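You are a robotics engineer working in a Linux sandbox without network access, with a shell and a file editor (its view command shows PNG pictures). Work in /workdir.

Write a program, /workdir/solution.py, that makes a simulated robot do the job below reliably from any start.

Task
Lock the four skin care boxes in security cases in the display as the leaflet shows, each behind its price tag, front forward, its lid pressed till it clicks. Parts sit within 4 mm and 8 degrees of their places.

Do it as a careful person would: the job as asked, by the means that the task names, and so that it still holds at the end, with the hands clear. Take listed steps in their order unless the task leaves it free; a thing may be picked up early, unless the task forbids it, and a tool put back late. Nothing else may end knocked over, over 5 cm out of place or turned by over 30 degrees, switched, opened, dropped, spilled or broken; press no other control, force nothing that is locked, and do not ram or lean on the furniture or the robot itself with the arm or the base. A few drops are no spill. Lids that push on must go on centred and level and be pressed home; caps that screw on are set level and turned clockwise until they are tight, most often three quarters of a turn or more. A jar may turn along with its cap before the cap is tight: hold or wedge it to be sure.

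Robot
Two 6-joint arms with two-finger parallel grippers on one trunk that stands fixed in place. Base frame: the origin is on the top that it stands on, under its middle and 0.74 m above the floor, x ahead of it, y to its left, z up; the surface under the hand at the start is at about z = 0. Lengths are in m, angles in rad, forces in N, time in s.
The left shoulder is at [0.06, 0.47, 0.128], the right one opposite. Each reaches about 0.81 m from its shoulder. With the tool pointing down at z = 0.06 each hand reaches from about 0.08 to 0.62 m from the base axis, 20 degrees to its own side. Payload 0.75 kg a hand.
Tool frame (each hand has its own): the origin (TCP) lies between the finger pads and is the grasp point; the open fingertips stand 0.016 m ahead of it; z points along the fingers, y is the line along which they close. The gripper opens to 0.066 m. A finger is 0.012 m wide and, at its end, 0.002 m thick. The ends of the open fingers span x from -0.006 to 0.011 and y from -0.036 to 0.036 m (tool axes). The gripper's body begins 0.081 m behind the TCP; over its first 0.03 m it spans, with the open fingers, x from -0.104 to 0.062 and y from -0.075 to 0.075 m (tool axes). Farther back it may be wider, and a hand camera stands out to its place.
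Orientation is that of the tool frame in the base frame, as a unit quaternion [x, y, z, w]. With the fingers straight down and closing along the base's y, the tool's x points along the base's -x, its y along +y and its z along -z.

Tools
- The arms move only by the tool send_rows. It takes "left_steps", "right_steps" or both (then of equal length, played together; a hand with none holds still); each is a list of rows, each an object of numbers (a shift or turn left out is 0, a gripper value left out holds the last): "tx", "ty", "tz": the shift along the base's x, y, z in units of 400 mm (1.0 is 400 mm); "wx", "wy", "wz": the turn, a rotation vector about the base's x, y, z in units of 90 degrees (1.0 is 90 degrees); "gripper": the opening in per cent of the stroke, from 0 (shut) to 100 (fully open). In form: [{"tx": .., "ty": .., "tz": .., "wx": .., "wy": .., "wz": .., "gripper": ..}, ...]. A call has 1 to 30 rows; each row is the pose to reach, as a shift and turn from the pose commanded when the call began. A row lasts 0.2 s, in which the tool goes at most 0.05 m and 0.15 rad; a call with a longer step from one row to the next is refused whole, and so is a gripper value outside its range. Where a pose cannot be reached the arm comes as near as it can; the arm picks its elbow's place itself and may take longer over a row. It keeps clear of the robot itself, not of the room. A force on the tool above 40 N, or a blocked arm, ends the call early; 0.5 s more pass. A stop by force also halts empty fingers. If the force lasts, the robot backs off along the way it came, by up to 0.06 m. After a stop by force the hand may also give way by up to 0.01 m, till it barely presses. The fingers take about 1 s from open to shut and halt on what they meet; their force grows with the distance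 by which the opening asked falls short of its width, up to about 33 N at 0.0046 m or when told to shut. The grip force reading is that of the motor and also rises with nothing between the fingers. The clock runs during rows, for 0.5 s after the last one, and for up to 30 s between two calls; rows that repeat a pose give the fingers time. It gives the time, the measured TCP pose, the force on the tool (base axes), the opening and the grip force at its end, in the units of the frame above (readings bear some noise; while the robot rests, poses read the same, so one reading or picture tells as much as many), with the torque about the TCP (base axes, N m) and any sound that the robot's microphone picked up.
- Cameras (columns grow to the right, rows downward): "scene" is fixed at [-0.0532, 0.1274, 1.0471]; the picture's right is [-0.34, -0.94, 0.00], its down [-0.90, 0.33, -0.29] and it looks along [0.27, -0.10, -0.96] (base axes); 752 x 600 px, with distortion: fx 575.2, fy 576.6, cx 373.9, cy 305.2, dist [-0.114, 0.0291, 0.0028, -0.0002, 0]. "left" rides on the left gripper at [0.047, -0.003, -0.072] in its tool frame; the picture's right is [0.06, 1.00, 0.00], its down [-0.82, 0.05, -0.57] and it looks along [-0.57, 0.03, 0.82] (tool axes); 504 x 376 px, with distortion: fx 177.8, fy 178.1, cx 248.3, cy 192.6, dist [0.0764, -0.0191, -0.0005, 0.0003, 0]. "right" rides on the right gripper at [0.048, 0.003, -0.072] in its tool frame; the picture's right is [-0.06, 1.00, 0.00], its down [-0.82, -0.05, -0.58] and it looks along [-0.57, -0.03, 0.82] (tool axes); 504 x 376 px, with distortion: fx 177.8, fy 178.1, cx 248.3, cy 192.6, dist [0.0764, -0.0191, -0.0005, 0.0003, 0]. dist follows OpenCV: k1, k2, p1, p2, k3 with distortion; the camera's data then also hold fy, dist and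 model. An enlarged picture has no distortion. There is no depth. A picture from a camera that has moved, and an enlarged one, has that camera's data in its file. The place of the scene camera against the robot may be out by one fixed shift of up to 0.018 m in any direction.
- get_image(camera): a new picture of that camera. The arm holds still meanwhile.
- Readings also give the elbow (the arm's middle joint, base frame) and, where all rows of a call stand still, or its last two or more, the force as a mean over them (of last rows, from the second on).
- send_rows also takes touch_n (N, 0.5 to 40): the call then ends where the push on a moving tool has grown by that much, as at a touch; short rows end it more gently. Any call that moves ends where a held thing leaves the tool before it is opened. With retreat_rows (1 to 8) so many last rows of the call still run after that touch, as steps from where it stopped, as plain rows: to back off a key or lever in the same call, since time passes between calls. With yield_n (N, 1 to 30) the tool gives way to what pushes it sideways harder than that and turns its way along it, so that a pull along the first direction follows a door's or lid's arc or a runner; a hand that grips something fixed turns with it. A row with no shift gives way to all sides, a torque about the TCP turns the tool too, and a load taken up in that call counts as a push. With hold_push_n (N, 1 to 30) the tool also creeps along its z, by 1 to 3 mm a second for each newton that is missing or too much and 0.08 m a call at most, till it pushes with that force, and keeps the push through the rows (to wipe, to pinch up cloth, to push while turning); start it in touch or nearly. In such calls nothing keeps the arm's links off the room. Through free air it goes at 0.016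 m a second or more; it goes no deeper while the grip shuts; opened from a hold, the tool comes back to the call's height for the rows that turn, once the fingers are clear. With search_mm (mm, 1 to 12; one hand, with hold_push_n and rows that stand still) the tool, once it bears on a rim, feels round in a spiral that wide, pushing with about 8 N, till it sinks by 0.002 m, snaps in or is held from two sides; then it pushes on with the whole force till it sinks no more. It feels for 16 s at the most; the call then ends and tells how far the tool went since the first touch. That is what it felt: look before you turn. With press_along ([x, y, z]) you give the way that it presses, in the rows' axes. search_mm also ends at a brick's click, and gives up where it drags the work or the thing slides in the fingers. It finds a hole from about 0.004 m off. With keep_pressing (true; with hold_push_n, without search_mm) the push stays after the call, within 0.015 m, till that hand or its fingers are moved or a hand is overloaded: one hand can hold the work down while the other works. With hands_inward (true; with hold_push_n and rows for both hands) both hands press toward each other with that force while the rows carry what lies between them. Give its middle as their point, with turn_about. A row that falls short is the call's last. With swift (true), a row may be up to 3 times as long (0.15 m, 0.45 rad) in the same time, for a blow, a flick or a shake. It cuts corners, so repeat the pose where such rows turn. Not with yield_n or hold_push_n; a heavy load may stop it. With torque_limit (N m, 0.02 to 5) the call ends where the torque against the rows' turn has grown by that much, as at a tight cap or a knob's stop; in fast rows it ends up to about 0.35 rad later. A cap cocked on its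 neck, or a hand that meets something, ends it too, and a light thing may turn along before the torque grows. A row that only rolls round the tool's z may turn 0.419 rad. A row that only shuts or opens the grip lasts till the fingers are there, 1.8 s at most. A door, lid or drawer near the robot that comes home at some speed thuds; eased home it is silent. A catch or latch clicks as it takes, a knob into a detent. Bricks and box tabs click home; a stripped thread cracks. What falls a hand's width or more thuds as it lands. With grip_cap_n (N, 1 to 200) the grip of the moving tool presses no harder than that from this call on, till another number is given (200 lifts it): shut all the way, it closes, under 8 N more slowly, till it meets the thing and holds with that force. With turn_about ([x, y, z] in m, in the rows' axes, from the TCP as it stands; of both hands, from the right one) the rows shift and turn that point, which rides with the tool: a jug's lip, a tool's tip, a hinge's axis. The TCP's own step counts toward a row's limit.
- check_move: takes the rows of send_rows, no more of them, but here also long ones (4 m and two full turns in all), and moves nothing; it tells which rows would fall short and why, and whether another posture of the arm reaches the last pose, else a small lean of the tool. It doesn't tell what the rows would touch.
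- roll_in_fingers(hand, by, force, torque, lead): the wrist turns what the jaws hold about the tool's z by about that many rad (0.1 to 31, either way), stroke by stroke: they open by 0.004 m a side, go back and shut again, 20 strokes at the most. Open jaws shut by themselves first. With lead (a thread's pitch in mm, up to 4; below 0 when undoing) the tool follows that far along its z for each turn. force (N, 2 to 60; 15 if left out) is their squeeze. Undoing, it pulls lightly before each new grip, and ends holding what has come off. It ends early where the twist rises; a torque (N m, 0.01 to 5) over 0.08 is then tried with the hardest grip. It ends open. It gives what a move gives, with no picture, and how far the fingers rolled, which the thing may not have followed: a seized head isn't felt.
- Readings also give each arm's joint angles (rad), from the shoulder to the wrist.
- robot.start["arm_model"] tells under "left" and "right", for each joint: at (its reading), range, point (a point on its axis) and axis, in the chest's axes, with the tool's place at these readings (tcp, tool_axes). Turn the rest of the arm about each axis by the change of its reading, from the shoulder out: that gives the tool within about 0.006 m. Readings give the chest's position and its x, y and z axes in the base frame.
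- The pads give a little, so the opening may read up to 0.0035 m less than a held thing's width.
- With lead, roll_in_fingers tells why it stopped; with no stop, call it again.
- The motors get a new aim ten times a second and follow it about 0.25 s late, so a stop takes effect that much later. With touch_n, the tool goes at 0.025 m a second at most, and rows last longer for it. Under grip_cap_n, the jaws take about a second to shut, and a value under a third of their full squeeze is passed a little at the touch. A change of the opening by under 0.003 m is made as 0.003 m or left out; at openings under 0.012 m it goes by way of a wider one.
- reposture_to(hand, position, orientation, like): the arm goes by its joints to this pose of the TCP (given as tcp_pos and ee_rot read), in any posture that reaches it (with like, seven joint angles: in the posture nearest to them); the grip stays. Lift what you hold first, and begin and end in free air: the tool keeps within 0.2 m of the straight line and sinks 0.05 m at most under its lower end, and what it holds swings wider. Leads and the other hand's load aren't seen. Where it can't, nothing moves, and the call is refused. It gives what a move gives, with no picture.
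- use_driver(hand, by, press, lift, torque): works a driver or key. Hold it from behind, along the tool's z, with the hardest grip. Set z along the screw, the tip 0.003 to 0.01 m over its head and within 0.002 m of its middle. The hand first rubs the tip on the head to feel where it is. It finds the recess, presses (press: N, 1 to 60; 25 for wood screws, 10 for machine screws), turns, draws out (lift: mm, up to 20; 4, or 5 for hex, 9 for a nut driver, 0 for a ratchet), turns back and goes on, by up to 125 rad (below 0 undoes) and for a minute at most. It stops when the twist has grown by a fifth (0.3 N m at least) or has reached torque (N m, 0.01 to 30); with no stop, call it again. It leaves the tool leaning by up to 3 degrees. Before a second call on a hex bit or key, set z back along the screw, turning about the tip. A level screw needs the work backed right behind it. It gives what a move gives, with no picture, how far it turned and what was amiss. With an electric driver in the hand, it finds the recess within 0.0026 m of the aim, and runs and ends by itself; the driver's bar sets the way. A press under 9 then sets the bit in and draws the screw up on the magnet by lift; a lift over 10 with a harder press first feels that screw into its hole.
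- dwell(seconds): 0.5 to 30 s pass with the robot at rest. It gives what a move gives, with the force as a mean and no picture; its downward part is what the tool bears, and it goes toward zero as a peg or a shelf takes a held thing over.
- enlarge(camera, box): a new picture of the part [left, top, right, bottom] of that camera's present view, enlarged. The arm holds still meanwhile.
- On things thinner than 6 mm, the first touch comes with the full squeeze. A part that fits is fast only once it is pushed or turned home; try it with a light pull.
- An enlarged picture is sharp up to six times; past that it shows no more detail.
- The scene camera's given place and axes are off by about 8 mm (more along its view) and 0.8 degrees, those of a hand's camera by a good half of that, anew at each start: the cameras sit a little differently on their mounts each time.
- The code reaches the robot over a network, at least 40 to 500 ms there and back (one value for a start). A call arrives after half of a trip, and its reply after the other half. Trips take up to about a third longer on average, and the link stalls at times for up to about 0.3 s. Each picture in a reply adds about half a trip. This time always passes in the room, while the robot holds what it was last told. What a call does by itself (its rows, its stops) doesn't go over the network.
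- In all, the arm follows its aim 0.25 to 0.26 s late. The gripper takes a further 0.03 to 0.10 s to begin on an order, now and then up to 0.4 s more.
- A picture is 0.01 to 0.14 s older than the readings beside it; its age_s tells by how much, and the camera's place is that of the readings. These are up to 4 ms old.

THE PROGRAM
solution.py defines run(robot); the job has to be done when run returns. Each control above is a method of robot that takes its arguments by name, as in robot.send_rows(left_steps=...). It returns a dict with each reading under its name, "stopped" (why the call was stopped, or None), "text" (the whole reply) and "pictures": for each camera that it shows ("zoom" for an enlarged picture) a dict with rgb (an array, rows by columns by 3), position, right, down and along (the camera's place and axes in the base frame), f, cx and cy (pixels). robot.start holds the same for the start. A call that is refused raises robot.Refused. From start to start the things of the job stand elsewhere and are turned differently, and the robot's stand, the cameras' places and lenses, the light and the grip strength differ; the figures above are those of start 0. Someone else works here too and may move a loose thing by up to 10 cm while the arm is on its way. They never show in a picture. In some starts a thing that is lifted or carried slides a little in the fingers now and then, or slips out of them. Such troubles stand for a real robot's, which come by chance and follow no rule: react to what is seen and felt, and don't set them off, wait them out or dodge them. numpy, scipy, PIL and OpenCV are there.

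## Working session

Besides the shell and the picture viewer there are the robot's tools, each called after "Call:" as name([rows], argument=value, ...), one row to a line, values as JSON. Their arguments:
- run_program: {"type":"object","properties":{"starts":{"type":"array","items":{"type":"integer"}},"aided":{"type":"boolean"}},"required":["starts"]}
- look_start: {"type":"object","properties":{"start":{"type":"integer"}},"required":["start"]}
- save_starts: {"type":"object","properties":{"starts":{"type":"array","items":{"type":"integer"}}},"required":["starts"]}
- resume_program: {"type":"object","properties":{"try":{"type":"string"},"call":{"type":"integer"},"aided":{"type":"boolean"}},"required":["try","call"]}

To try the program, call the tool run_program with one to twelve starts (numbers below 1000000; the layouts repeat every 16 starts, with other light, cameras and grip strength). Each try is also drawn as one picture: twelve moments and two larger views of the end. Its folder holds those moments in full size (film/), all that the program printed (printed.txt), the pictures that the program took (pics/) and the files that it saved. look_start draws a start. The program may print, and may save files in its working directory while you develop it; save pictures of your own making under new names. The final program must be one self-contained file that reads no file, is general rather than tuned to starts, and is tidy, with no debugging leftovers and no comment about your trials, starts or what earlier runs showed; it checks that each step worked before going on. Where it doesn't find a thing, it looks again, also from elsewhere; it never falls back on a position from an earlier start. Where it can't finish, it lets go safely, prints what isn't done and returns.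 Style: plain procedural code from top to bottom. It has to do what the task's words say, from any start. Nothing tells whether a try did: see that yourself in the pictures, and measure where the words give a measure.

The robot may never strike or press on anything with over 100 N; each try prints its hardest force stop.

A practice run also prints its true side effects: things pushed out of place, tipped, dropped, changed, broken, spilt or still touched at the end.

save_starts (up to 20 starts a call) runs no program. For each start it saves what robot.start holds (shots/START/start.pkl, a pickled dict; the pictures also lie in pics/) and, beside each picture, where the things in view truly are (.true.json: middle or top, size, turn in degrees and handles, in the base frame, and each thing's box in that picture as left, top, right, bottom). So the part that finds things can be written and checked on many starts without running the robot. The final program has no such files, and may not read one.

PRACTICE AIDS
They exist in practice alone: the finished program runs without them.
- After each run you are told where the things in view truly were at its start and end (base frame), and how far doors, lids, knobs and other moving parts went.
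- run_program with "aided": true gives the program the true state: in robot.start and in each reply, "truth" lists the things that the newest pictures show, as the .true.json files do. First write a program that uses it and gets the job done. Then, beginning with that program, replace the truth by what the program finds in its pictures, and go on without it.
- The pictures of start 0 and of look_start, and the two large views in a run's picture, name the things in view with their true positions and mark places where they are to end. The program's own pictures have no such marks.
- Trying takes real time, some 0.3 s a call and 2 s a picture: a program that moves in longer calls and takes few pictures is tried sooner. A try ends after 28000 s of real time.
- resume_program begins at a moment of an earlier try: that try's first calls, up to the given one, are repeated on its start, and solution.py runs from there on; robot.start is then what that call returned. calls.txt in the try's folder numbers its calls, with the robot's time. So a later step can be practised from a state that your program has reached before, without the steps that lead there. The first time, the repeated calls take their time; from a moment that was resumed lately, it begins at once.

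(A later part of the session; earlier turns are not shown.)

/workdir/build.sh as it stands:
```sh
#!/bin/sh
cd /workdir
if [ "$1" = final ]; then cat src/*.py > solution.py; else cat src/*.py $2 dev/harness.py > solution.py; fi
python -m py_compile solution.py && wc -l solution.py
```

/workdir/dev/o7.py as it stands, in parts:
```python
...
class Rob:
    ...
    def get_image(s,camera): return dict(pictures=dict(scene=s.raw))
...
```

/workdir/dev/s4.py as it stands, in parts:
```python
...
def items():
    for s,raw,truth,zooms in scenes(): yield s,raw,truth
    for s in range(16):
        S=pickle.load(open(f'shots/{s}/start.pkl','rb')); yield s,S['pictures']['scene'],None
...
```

View /workdir/view/rec2.png

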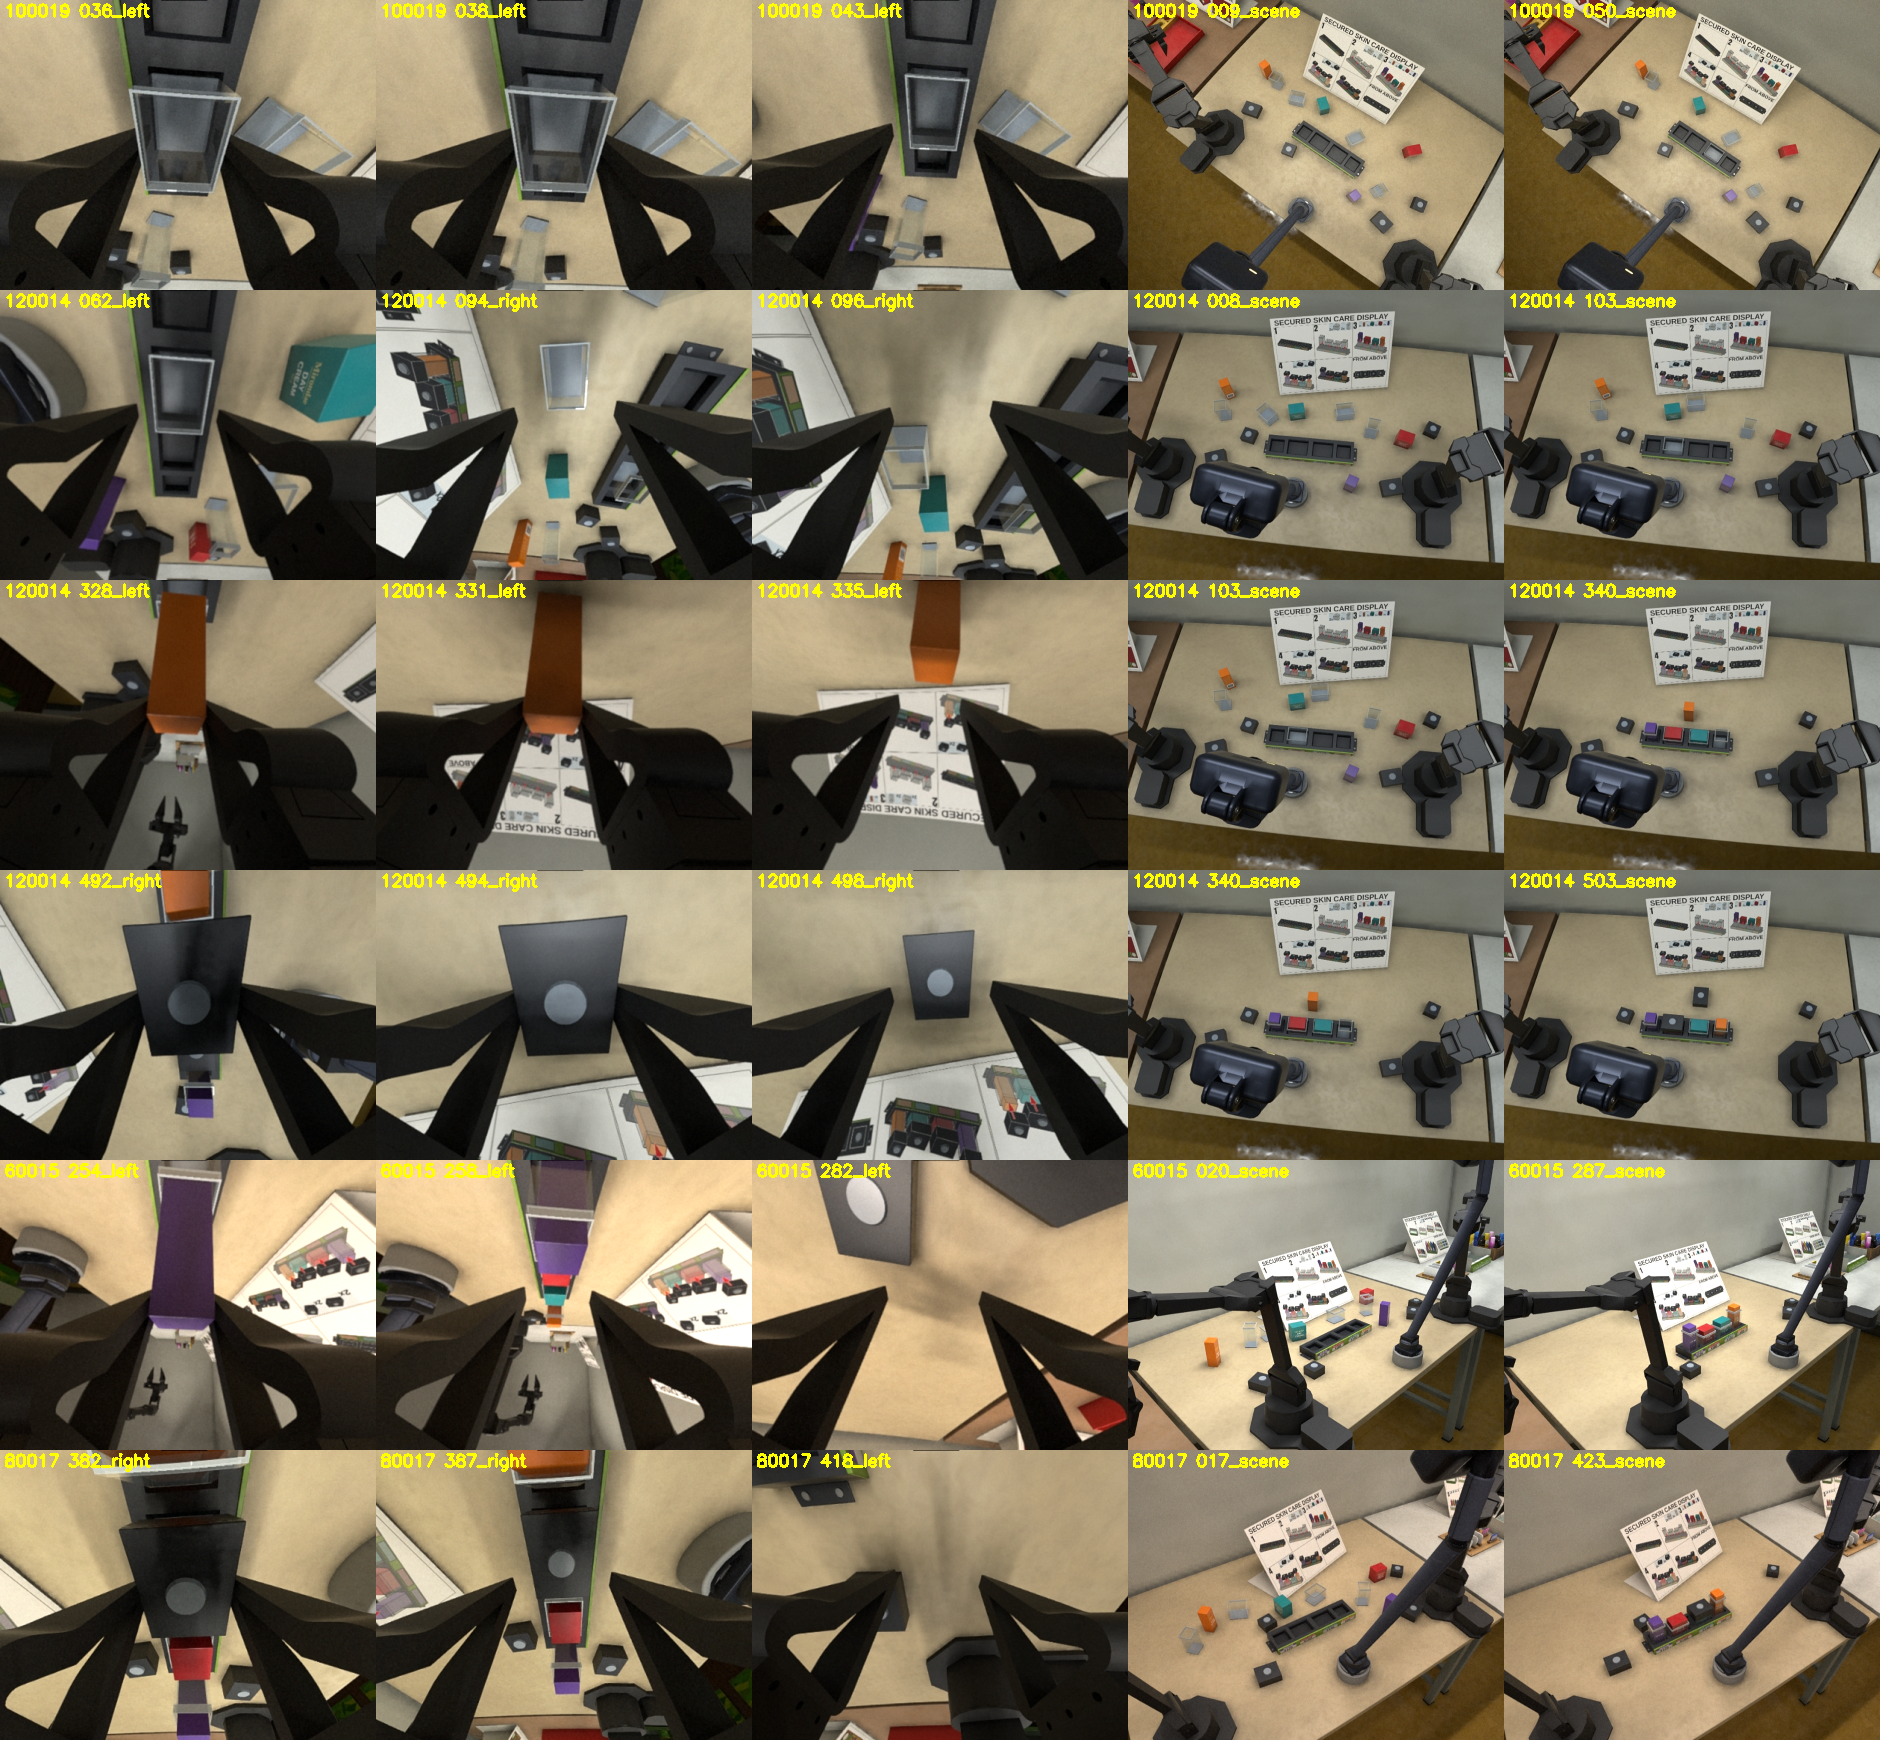

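```bash
cd /workdir && python - <<'E'
import glob,cv2,numpy as np
r='runs/052_start120014'
fs=sorted(glob.glob(r+'/pics/*.png')); num=lambda f:int(f.split('/')[-1][:3])
rows=[]
for n in (331,494):
    sel=[f for f in fs if num(f)<=n and ('left' in f or 'right' in f)][-5:]
    ims=[]
    for f in sel:
        im=np.clip(cv2.imread(f)*1.6,0,255).astype(np.uint8)[:300,110:400].copy()
        cv2.putText(im,f.split('/')[-1][:-4],(4,16),0,0.55,(0,255,255),2); ims.append(im)
    rows.append(np.hstack(ims))
cv2.imwrite('view/rec3.png',np.vstack(rows))
E
md5sum solution.py /tmp/final_v11.py runs/052_start130010/solution.py; grep -n "truth\|pickle\|imwrite\|open(" solution.py; grep -n "#" solution.py | grep -v -- "# ------" | cut -c1-170
```

```text
7bfca6f4513e752656b02de3fe074ca8  solution.py
7bfca6f4513e752656b02de3fe074ca8  /tmp/final_v11.py
7bfca6f4513e752656b02de3fe074ca8  runs/052_start130010/solution.py
90:# A thing's frame lies in the middle of its bounding box, z up, its front towards -y.
100:# The display's pockets from the robot's left to its right: place along the display, size, box.
103:# A finger's outline as its hand's camera sees it, in tool axes, with y counted from its pad.
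106:# The middle of the pads in tool axes.
109:# Weights on red, green and blue under which a material stands out from what lies round it.
493:# A material's hue, how far it may stray, and its least and greatest lightness, all against the table's colour.
501:# The robot's own feet on the table: middle and radius.
653:# Bands of light print on a face: from and to in shares of its height, counted from the top, and strength.
1057:# The readings are off by errors that the hand camera reveals.  A Kalman filter keeps them for each arm:
1058:# joint offsets (6), sag (2), the foot's place (6), the tool's seat (6) and a rest that changes on the way (6).
1295:# Blocks round a finger (y counted from its pad) and round the gripper's body: from and to along x, y, z in mm.
1299:# The table, the robot's post and the arms' feet.
1302:# The round room that each foot takes up for whatever is carried past it.
1381:# The turns that lay a thing on each of its six sides.
1710:# On its way down a lid's skirt passes the box's top, then its inner ledge does, then the skirt passes the case's rim.
1711:# For each: the heights above its seat before and after, and how closely it is lined up.
1713:# By this much a held lid's dark outline looks nearer to the hand's camera than the lid is.
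```

View /workdir/view/rec3.png

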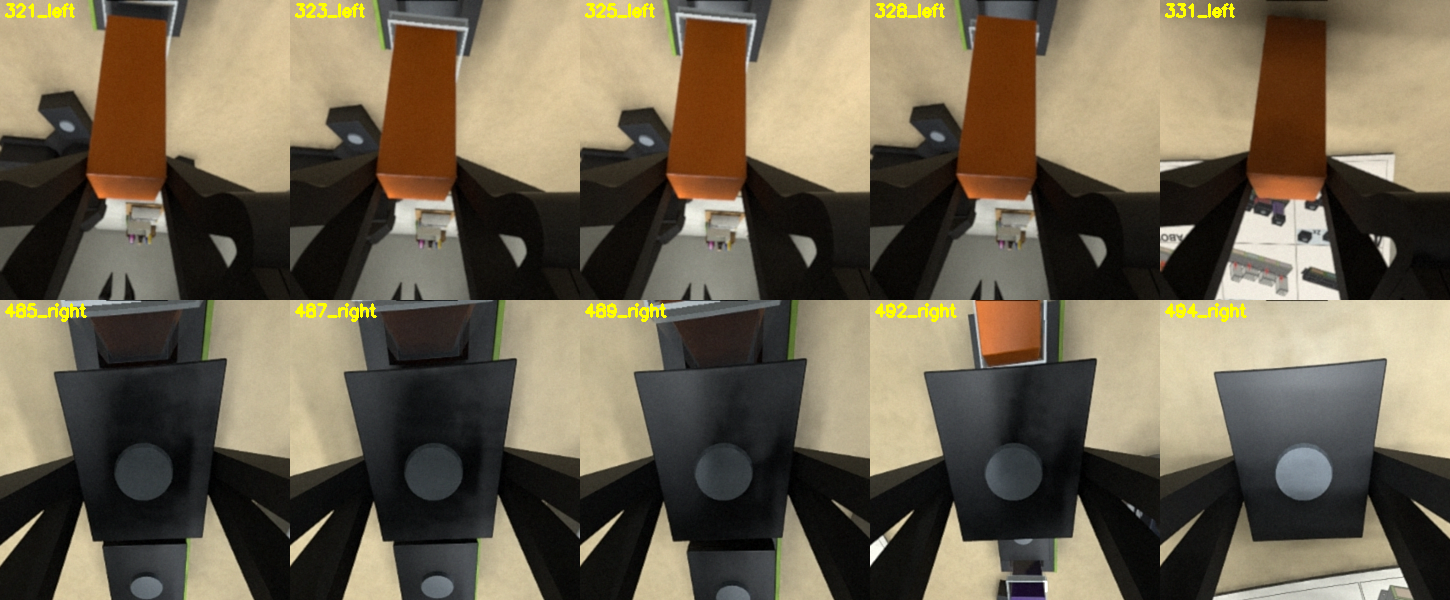

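```bash
cd /workdir && ./build.sh
```

```text
2303 solution.py
```

Call:
run_program(starts=[120014], aided=true)

```text
start 120014: the program ran to its end; ended at 443 s after 466 calls; force stops 0; side effects: none; picture: runs/053_start120014/film.png
truly, at the start (base frame, m): tall security case middle [0.279, 0.293, 0.043], turned -75.0 degrees; serum box middle [0.043, -0.187, 0.049], turned -111.0 degrees; wide security case middle [0.285, 0.131, 0.025], turned 52.0 degrees; night cream box middle [0.23, -0.367, 0.031], turned -106.0 degrees; wide security case middle [0.324, -0.15, 0.025], turned -77.0 degrees; day cream box middle [0.304, 0.024, 0.031], turned -75.0 degrees; tall security case middle [0.256, -0.251, 0.043], turned -98.0 degrees; sun fluid box middle [0.369, 0.295, 0.049], turned 120.0 degrees; tall lock lid middle [0.197, 0.184, 0.017], turned -103.0 degrees; wide lock lid middle [0.096, 0.286, 0.017], turned -70.0 degrees; wide lock lid middle [0.052, -0.327, 0.017], turned -76.0 degrees; tall lock lid middle [0.285, -0.474, 0.017], turned -113.0 degrees; security case leaflet middle [0.518, -0.087, 0.133], turned -79.0 degrees
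truly, at the end (base frame, m): tall security case middle [0.166, 0.078, 0.051], turned 180.0 degrees; serum box middle [0.166, 0.078, 0.061], turned -91.0 degrees; wide security case middle [0.165, 0.004, 0.033], turned -90.0 degrees; night cream box middle [0.164, 0.003, 0.043], turned -90.0 degrees; wide security case middle [0.165, -0.085, 0.033], turned -90.0 degrees; day cream box middle [0.165, -0.085, 0.043], turned -90.0 degrees; tall security case middle [0.165, -0.158, 0.051], turned 0.0 degrees; sun fluid box middle [0.164, -0.158, 0.061], turned -89.0 degrees; tall lock lid middle [0.166, 0.078, 0.103], turned 89.0 degrees; wide lock lid middle [0.165, 0.004, 0.067], turned -90.0 degrees; wide lock lid middle [0.165, -0.085, 0.067], turned -90.0 degrees; tall lock lid middle [0.165, -0.158, 0.103], turned 0.0 degrees; shelf divider middle [0.235, -0.9, 0.037], turned -90.0 degrees; shelf divider middle [0.235, -0.942, 0.037], turned -90.0 degrees; shelf divider middle [0.235, -0.984, 0.037], turned -90.0 degrees
All four boxes are locked in their cases.
0 troubles []
```

```bash
cd /workdir && ./build.sh final && md5sum solution.py && r=$(ls -d runs/053*) && grep -E "PICK|TROUBLE|SURVEY|SLID|STOPPED|PRESS" $r/log.txt | cut -c1-150; grep -B9 TROUBLE $r/log.txt | cut -c1-230
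```

```text
2171 solution.py
7bfca6f4513e752656b02de3fe074ca8  solution.py
PICK #37 t=9 wide case [0.285 0.131 0.025] left tilt -0 cost 1.3 slot 1 
PICK #84 t=46 wide case [ 0.325 -0.151  0.025] right tilt 0 cost 1.3 slot 2 
PICK #126 t=83 tall case [ 0.258 -0.253  0.043] right tilt -0 cost 0.0 slot 3 
PICK #148 t=109 tall case [0.281 0.298 0.043] left tilt -0 cost 0.0 slot 0 
PICK #184 t=154 night cream [ 0.231 -0.369  0.03 ] right tilt 0 cost 0.0 slot 1 read
PICK #203 t=179 day cream [0.305 0.025 0.03 ] right tilt 0 cost 0.0 slot 2 read
PICK #222 t=200 serum [ 0.043 -0.187  0.049] right tilt -18 cost 0.9 slot 0 read
PICK #243 t=222 sun fluid [0.371 0.299 0.048] left tilt -36 cost 2.8 slot 3 read
PICK #309 t=260 wide lid [0.096 0.288 0.017] left tilt 0 cost 0.0 slot 1 
  PRESS [ 3  0 24]* [ 0 -1  8]
PICK #355 t=302 wide lid [ 0.052 -0.33   0.016] right tilt 10 cost 1.4 slot 2 
  SLID 0.5s [ -0.2   0.0  -0.5 |-0.27 -1.92 -0.05]
  PRESS [ 6  0 25]* [-3  0 -1]
PICK #405 t=357 tall lid [ 0.288 -0.478  0.017] right tilt -0 cost 0.0 slot 3 
  PRESS [ 5  1 24]* [-3  1  4]
PICK #431 t=390 tall lid [0.197 0.185 0.017] left tilt -1 cost 0.0 slot 0 
  PRESS [ 5 -1 21] [ 7 -2 30]* [-2  2  4]
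SURVEY #466 0.2s d(165,-40,13) s(165,77,61) nc(164,2,43) dc(165,-84,43) sf(164,-157,61) tl(165,-157,103) tl(165,78,103) wl(165,-84,67) wl(165,5,67) tc
```

```bash
cd /workdir && python - <<'E'
import glob
r='runs/052_start120014'
calls=[l.split() for l in open(r+'/calls.txt') if l.strip()]
shots=[c for c in calls if c[-1] in('get_image','enlarge')]
fs=[f for f in sorted(glob.glob(r+'/pics/*.png')) if not f.split('/')[-1].startswith('000')]
print(len(shots),len(fs))
for c,f in zip(shots,fs):
    n=int(f.split('/')[-1][:3])
    if 305<n<341 or 465<n<504: print(c,f.split('/')[-1])
E
cat > solution.py <<'E'
def run(robot):
    r = robot.get_image(camera="scene")
    seen = {}
    for reply in (robot.start, r, robot.get_image(camera="left"), robot.get_image(camera="right")):
        for t in reply.get("truth") or []:
            if "centre" in t and t["centre"][0] < 0.2 and -0.18 < t["centre"][1] < -0.06:
                seen[t["name"], round(t["centre"][1], 2)] = {k: t[k] for k in t if k in ("centre", "yaw", "tilt", "turn")}
    for k, v in seen.items():
        print(k[0], v)
    d = robot.dwell(seconds=0.5)
    print({k: d[k] for k in d if "force" in k or "tcp" in k})
E
```

```text
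142 142
['279', '269.7', 's', 'get_image'] 307_right.png
['283', '284.4', 's', 'get_image'] 312_left.png
['285', '286.1', 's', 'get_image'] 314_left.png
['288', '288.9', 's', 'get_image'] 317_left.png
['291', '298.4', 's', 'get_image'] 321_left.png
['293', '300.2', 's', 'get_image'] 323_left.png
['295', '301.9', 's', 'get_image'] 325_left.png
['298', '304.1', 's', 'get_image'] 328_left.png
['300', '311.8', 's', 'get_image'] 331_left.png
['304', '315.8', 's', 'get_image'] 335_left.png
['309', '327.1', 's', 'get_image'] 340_scene.png
['433', '415.5', 's', 'get_image'] 468_right.png
['435', '417.3', 's', 'get_image'] 470_right.png
['439', '422.4', 's', 'get_image'] 474_right.png
['441', '427.2', 's', 'get_image'] 476_right.png
['443', '428.6', 's', 'get_image'] 478_right.png
['445', '430.1', 's', 'get_image'] 481_right.png
['447', '431.3', 's', 'get_image'] 483_right.png
['449', '433.0', 's', 'get_image'] 485_right.png
['451', '434.7', 's', 'get_image'] 487_right.png
['453', '436.6', 's', 'get_image'] 489_right.png
['456', '440.4', 's', 'get_image'] 492_right.png
['458', '447.1', 's', 'get_image'] 494_right.png
['462', '452.4', 's', 'get_image'] 498_right.png
['466', '462.4', 's', 'get_image'] 503_scene.png
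```

Call:
resume_program(try="052_start120014", call=295, aided=true)

```text
start 120014: the program ran to its end; ended at 304 s after 4 calls; force stops 0; side effects: care orange is still touched; picture: runs/054_start120014/film.png
truly, at the start (base frame, m): tall security case middle [0.279, 0.293, 0.043], turned -75.0 degrees; serum box middle [0.043, -0.187, 0.049], turned -111.0 degrees; wide security case middle [0.285, 0.131, 0.025], turned 52.0 degrees; night cream box middle [0.23, -0.367, 0.031], turned -106.0 degrees; wide security case middle [0.324, -0.15, 0.025], turned -77.0 degrees; day cream box middle [0.304, 0.024, 0.031], turned -75.0 degrees; tall security case middle [0.256, -0.251, 0.043], turned -98.0 degrees; sun fluid box middle [0.369, 0.295, 0.049], turned 120.0 degrees; tall lock lid middle [0.197, 0.184, 0.017], turned -103.0 degrees; wide lock lid middle [0.096, 0.286, 0.017], turned -70.0 degrees; wide lock lid middle [0.052, -0.327, 0.017], turned -76.0 degrees; tall lock lid middle [0.285, -0.474, 0.017], turned -113.0 degrees; security case leaflet middle [0.518, -0.087, 0.133], turned -79.0 degrees
truly, at the end (base frame, m): tall security case middle [0.165, 0.076, 0.051], turned 180.0 degrees; serum box middle [0.164, 0.075, 0.061], turned -90.0 degrees; wide security case middle [0.166, 0.004, 0.033], turned -90.0 degrees; night cream box middle [0.166, 0.003, 0.043], turned -90.0 degrees; wide security case middle [0.165, -0.084, 0.033], turned -90.0 degrees; day cream box middle [0.166, -0.085, 0.043], turned -90.0 degrees; tall security case middle [0.165, -0.153, 0.053], turned 0.0 degrees; sun fluid box middle [0.166, -0.149, 0.135], turned -90.0 degrees; tall lock lid middle [0.197, 0.184, 0.017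], turned -103.0 degrees; wide lock lid middle [0.096, 0.286, 0.017], turned -70.0 degrees; wide lock lid middle [0.052, -0.327, 0.017], turned -76.0 degrees; tall lock lid middle [0.285, -0.474, 0.017], turned -113.0 degrees; shelf divider middle [0.235, -0.9, 0.037], turned -90.0 degrees; security case leaflet middle [0.518, -0.087, 0.133], turned -79.0 degrees; shelf divider middle [0.235, -0.942, 0.037], turned -90.0 degrees; shelf divider middle [0.235, -0.984, 0.037], turned -90.0 degrees
wide security case {'centre': [0.165, -0.084, 0.033], 'yaw': -90.0, 'tilt': 0}
day cream box {'centre': [0.166, -0.085, 0.043], 'yaw': -90.0, 'tilt': 0}
tall security case {'centre': [0.165, -0.153, 0.053], 'yaw': 0.0, 'tilt': 6}
sun fluid box {'centre': [0.166, -0.149, 0.134], 'yaw': -91.0, 'tilt': 2}
{'left_tcp_pos': [0.1609, -0.1507, 0.1875], 'left_force': [1.7, -5.3, -1.8], 'left_mean force': [0.85, -5.07, -2.07], 'left_grip_force': 32.6, 'right_tcp_pos': [0.1357, -0.6998, 0.3012], 'right_force': [1.4, -2.1, -0.2], 'right_mean force': [0.43, -1.58, 0.47], 'right_grip_force': 0.0}
```

Call:
resume_program(try="052_start120014", call=453, aided=true)

```text
start 120014: the program ran to its end; ended at 438 s after 4 calls; force stops 0; side effects: safer lid is still touched; picture: runs/055_start120014/film.png
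truly, at the start (base frame, m): tall security case middle [0.279, 0.293, 0.043], turned -75.0 degrees; serum box middle [0.043, -0.187, 0.049], turned -111.0 degrees; wide security case middle [0.285, 0.131, 0.025], turned 52.0 degrees; night cream box middle [0.23, -0.367, 0.031], turned -106.0 degrees; wide security case middle [0.324, -0.15, 0.025], turned -77.0 degrees; day cream box middle [0.304, 0.024, 0.031], turned -75.0 degrees; tall security case middle [0.256, -0.251, 0.043], turned -98.0 degrees; sun fluid box middle [0.369, 0.295, 0.049], turned 120.0 degrees; tall lock lid middle [0.197, 0.184, 0.017], turned -103.0 degrees; wide lock lid middle [0.096, 0.286, 0.017], turned -70.0 degrees; wide lock lid middle [0.052, -0.327, 0.017], turned -76.0 degrees; tall lock lid middle [0.285, -0.474, 0.017], turned -113.0 degrees; security case leaflet middle [0.518, -0.087, 0.133], turned -79.0 degrees
truly, at the end (base frame, m): tall security case middle [0.165, 0.076, 0.051], turned 180.0 degrees; serum box middle [0.164, 0.075, 0.061], turned -90.0 degrees; wide security case middle [0.166, 0.005, 0.033], turned -90.0 degrees; night cream box middle [0.166, 0.004, 0.043], turned -90.0 degrees; wide security case middle [0.165, -0.084, 0.033], turned -90.0 degrees; day cream box middle [0.166, -0.085, 0.043], turned -90.0 degrees; tall security case middle [0.165, -0.157, 0.051], turned 0.0 degrees; sun fluid box middle [0.165, -0.156, 0.061], turned -90.0 degrees; tall lock lid middle [0.197, 0.184, 0.017], turned -103.0 degrees; wide lock lid middle [0.166, 0.005, 0.067], turned -90.0 degrees; wide lock lid middle [0.166, -0.085, 0.085], turned -92.0 degrees; security case leaflet middle [0.518, -0.087, 0.133], turned -79.0 degrees
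wide security case {'centre': [0.165, -0.084, 0.033], 'yaw': -90.0, 'tilt': 0}
day cream box {'centre': [0.166, -0.085, 0.043], 'yaw': -90.0, 'tilt': 0}
tall security case {'centre': [0.165, -0.157, 0.051], 'yaw': 0.0, 'tilt': 0}
sun fluid box {'centre': [0.165, -0.156, 0.061], 'yaw': -90.0, 'tilt': 0}
wide lock lid {'centre': [0.166, -0.085, 0.085], 'yaw': -92.0, 'tilt': 6}
{'left_tcp_pos': [0.1469, 0.702, 0.3014], 'left_force': [0.4, 1.0, 0.9], 'left_mean force': [0.55, 1.26, 0.25], 'left_grip_force': 0.0, 'right_tcp_pos': [0.16, -0.0735, 0.0919], 'right_force': [-0.7, -5.6, -1.8], 'right_mean force': [-0.78, -5.59, -1.23], 'right_grip_force': 32.8}
```

```bash
cd /workdir && ./build.sh final && md5sum solution.py
```

```text
2171 solution.py
7bfca6f4513e752656b02de3fe074ca8  solution.py
```

```bash
cd /workdir && cat > /tmp/probe.py <<'E'
def run(robot):
    seen = {}
    for reply in (robot.start, robot.get_image(camera="scene")):
        for t in reply.get("truth") or []:
            if "centre" in t and t["centre"][0] < 0.2 and -0.18 < t["centre"][1] < -0.06:
                seen[t["name"]] = {k: t[k] for k in t if k in ("centre", "yaw", "tilt")}
    for k, v in seen.items():
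        print(k, v)
    d = robot.dwell(seconds=0.5)
    print({k: d[k] for k in d if "left" in k})
E
cp /tmp/probe.py solution.py
```

```text
(no output)
```

Call:
resume_program(try="052_start120014", call=291, aided=true)

```text
start 120014: the program ran to its end; ended at 300 s after 2 calls; force stops 0; side effects: care orange is still touched; picture: runs/056_start120014/film.png
truly, at the start (base frame, m): tall security case middle [0.279, 0.293, 0.043], turned -75.0 degrees; serum box middle [0.043, -0.187, 0.049], turned -111.0 degrees; wide security case middle [0.285, 0.131, 0.025], turned 52.0 degrees; night cream box middle [0.23, -0.367, 0.031], turned -106.0 degrees; wide security case middle [0.324, -0.15, 0.025], turned -77.0 degrees; day cream box middle [0.304, 0.024, 0.031], turned -75.0 degrees; tall security case middle [0.256, -0.251, 0.043], turned -98.0 degrees; sun fluid box middle [0.369, 0.295, 0.049], turned 120.0 degrees; tall lock lid middle [0.197, 0.184, 0.017], turned -103.0 degrees; wide lock lid middle [0.096, 0.286, 0.017], turned -70.0 degrees; wide lock lid middle [0.052, -0.327, 0.017], turned -76.0 degrees; tall lock lid middle [0.285, -0.474, 0.017], turned -113.0 degrees; security case leaflet middle [0.518, -0.087, 0.133], turned -79.0 degrees
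truly, at the end (base frame, m): tall security case middle [0.165, 0.076, 0.051], turned 180.0 degrees; serum box middle [0.164, 0.075, 0.061], turned -90.0 degrees; wide security case middle [0.166, 0.004, 0.033], turned -90.0 degrees; night cream box middle [0.166, 0.003, 0.043], turned -90.0 degrees; wide security case middle [0.165, -0.084, 0.033], turned -90.0 degrees; day cream box middle [0.166, -0.085, 0.043], turned -90.0 degrees; tall security case middle [0.166, -0.157, 0.051], turned 0.0 degrees; sun fluid box middle [0.165, -0.156, 0.152], turned -91.0 degrees; tall lock lid middle [0.197, 0.184, 0.017], turned -103.0 degrees; wide lock lid middle [0.096, 0.286, 0.017], turned -70.0 degrees; wide lock lid middle [0.052, -0.327, 0.017], turned -76.0 degrees; tall lock lid middle [0.285, -0.474, 0.017], turned -113.0 degrees; shelf divider middle [0.235, -0.9, 0.037], turned -90.0 degrees; security case leaflet middle [0.518, -0.087, 0.133], turned -79.0 degrees; shelf divider middle [0.235, -0.942, 0.037], turned -90.0 degrees; shelf divider middle [0.235, -0.984, 0.037], turned -90.0 degrees
wide security case {'centre': [0.165, -0.084, 0.033], 'yaw': -90.0, 'tilt': 0}
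day cream box {'centre': [0.166, -0.085, 0.043], 'yaw': -90.0, 'tilt': 0}
tall security case {'centre': [0.166, -0.157, 0.051], 'yaw': 0.0, 'tilt': 0}
sun fluid box {'centre': [0.165, -0.156, 0.152], 'yaw': -91.0, 'tilt': 0}
{'left_tcp_pos': [0.1597, -0.1567, 0.2054], 'left_ee_rot': [0.65, 0.682, -0.26, 0.212], 'left_force': [2.3, -10.0, 1.4], 'left_mean force': [2.3, -10.18, 1.12], 'left_moment': [0.16, -0.01, 0.01], 'left_width': 0.033, 'left_grip_force': 33.1, 'left_joint angles': [1.356, 0.576, 0.0, 0.953, 0.223, 0.963, -0.234], 'left_elbow': [0.1051, 0.262, 0.3472]}
```

Call:
resume_program(try="052_start120014", call=293, aided=true)

```text
start 120014: the program ran to its end; ended at 302 s after 2 calls; force stops 0; side effects: care orange is still touched; picture: runs/057_start120014/film.png
truly, at the start (base frame, m): tall security case middle [0.279, 0.293, 0.043], turned -75.0 degrees; serum box middle [0.043, -0.187, 0.049], turned -111.0 degrees; wide security case middle [0.285, 0.131, 0.025], turned 52.0 degrees; night cream box middle [0.23, -0.367, 0.031], turned -106.0 degrees; wide security case middle [0.324, -0.15, 0.025], turned -77.0 degrees; day cream box middle [0.304, 0.024, 0.031], turned -75.0 degrees; tall security case middle [0.256, -0.251, 0.043], turned -98.0 degrees; sun fluid box middle [0.369, 0.295, 0.049], turned 120.0 degrees; tall lock lid middle [0.197, 0.184, 0.017], turned -103.0 degrees; wide lock lid middle [0.096, 0.286, 0.017], turned -70.0 degrees; wide lock lid middle [0.052, -0.327, 0.017], turned -76.0 degrees; tall lock lid middle [0.285, -0.474, 0.017], turned -113.0 degrees; security case leaflet middle [0.518, -0.087, 0.133], turned -79.0 degrees
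truly, at the end (base frame, m): tall security case middle [0.165, 0.076, 0.051], turned 180.0 degrees; serum box middle [0.164, 0.075, 0.061], turned -90.0 degrees; wide security case middle [0.166, 0.004, 0.033], turned -90.0 degrees; night cream box middle [0.166, 0.003, 0.043], turned -90.0 degrees; wide security case middle [0.165, -0.084, 0.033], turned -90.0 degrees; day cream box middle [0.166, -0.085, 0.043], turned -90.0 degrees; tall security case middle [0.166, -0.156, 0.051], turned -1.0 degrees; sun fluid box middle [0.165, -0.155, 0.131], turned -91.0 degrees; tall lock lid middle [0.197, 0.184, 0.017], turned -103.0 degrees; wide lock lid middle [0.096, 0.286, 0.017], turned -70.0 degrees; wide lock lid middle [0.052, -0.327, 0.017], turned -76.0 degrees; tall lock lid middle [0.285, -0.474, 0.017], turned -113.0 degrees; shelf divider middle [0.235, -0.9, 0.037], turned -90.0 degrees; security case leaflet middle [0.518, -0.087, 0.133], turned -79.0 degrees; shelf divider middle [0.235, -0.942, 0.037], turned -90.0 degrees; shelf divider middle [0.235, -0.984, 0.037], turned -90.0 degrees
wide security case {'centre': [0.165, -0.084, 0.033], 'yaw': -90.0, 'tilt': 0}
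day cream box {'centre': [0.166, -0.085, 0.043], 'yaw': -90.0, 'tilt': 0}
tall security case {'centre': [0.166, -0.156, 0.051], 'yaw': 0.0, 'tilt': 1}
sun fluid box {'centre': [0.165, -0.155, 0.131], 'yaw': -91.0, 'tilt': 1}
{'left_tcp_pos': [0.16, -0.156, 0.1836], 'left_ee_rot': [0.65, 0.685, -0.256, 0.208], 'left_force': [-0.7, 4.2, -0.9], 'left_mean force': [-0.77, 4.44, -1.34], 'left_moment': [-0.13, -0.01, 0.06], 'left_width': 0.033, 'left_grip_force': 33.1, 'left_joint angles': [1.358, 0.579, 0.0, 1.012, 0.225, 0.911, -0.241], 'left_elbow': [0.1051, 0.2611, 0.3459]}
```

```bash
cd /workdir && ./build.sh final && md5sum solution.py && grep -A14 "PICK #243" runs/053_start120014/log.txt | cut -c1-250
```

```text
2171 solution.py
7bfca6f4513e752656b02de3fe074ca8  solution.py
PICK #243 t=222 sun fluid [0.371 0.299 0.048] left tilt -36 cost 2.8 slot 3 read
  L060 #247 t=237 l ok 0.0s arm[  0.1  -2.9   2.3 | 0.42 -0.06 -0.07] sf:1.00/52 tl:0.93/15 wl:1.00/49
  L061 #249 t=239 l ok 0.0s arm[ -0.3   0.4  -0.7 | 0.23  0.08  0.04] sf:1.00/73 wl:1.00/45
  gripped 33.0 force 33
  L062 #252 t=241 l ok 0.1s arm[ -0.3  -0.4  -0.1 |-0.08 -0.00 -0.05] inhand[  0.0   0.3   0.3 |-0.48  0.37  0.05] tl:1.00/14 wl:1.00/50 *sf:0.95/59
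  L063 #255 t=251 l ok 0.1s arm[  0.6  -1.4  -0.4 |-0.36  0.24  0.10] inhand[  0.5  -0.3  -0.3 | 0.11 -0.43  0.08] goal[  1.0  -0.4  91.9 |-0.31 -0.06 -0.16] d:0.92/13 tl:0.93/4 wl:0.81/35 tc:1.00/5 *sf:0.96/59
  L064 #257 t=252 l ok 0.1s arm[ -0.2  -0.5   0.0 | 0.02 -0.01 -0.07] inhand[  0.1   0.0  -0.4 |-0.42 -0.27 -0.02] goal[  0.4   1.7  84.2 | 0.20 -0.16  0.50] d:0.94/18 wl:0.81/34 tc:0.88/8 *sf:0.81/60
  L065 #259 t=254 l ok 0.1s arm[  0.1   0.2   0.1 | 0.01 -0.09 -0.01] inhand[  0.0  -0.0  -0.0 | 0.01 -0.02 -0.03] goal[ -0.8   0.5  82.6 |-0.05 -0.15 -0.16] d:0.92/20 wl:0.81/33 tc:0.70/10 *sf:0.83/60
  L066 #261 t=255 l ok 0.1s arm[ -0.0  -0.3  -0.3 | 0.10  0.01  0.04] inhand[ -0.6   0.1   0.7 | 0.06 -0.25  0.04] goal[  0.2  -0.8  75.2 | 0.17 -0.14 -0.42] d:0.91/22 wl:0.81/34 tc:1.00/16 *sf:0.99/59
  L067 #265 t=260 l ok 0.1s arm[  0.1   0.3   0.7 |-0.03 -0.06  0.02] d:0.87/45 sf:0.91/52 wl:0.96/22 tc:1.00/20
  PUT slot 3 [ -0.8   0.1  -0.1 | 0.00  0.00 -0.17]
PICK #309 t=260 wide lid [0.096 0.288 0.017] left tilt 0 cost 0.0 slot 1 
  L068 #311 t=271 l ok 0.2s arm[  1.0   4.1  -3.0 |-0.21 -0.08 -0.08] d:0.70/84 s:0.50/30 nc:0.43/9 dc:0.44/6 tl:0.99/40 wl:0.54/19 wl:1.00/80
  L069 #313 t=272 l ok 0.3s arm[ -0.2   0.0   0.3 | 0.05  0.08  0.06] d:0.70/85 s:0.49/30 nc:0.35/10 dc:0.45/6 tl:0.99/39 wl:0.60/18 wl:0.87/80
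  L070 #315 t=274 l ok 0.1s arm[  0.4  -0.6   0.4 |-0.06 -0.12  0.01] d:0.67/79 s:0.47/14 tl:0.98/45 wl:0.95/78
```

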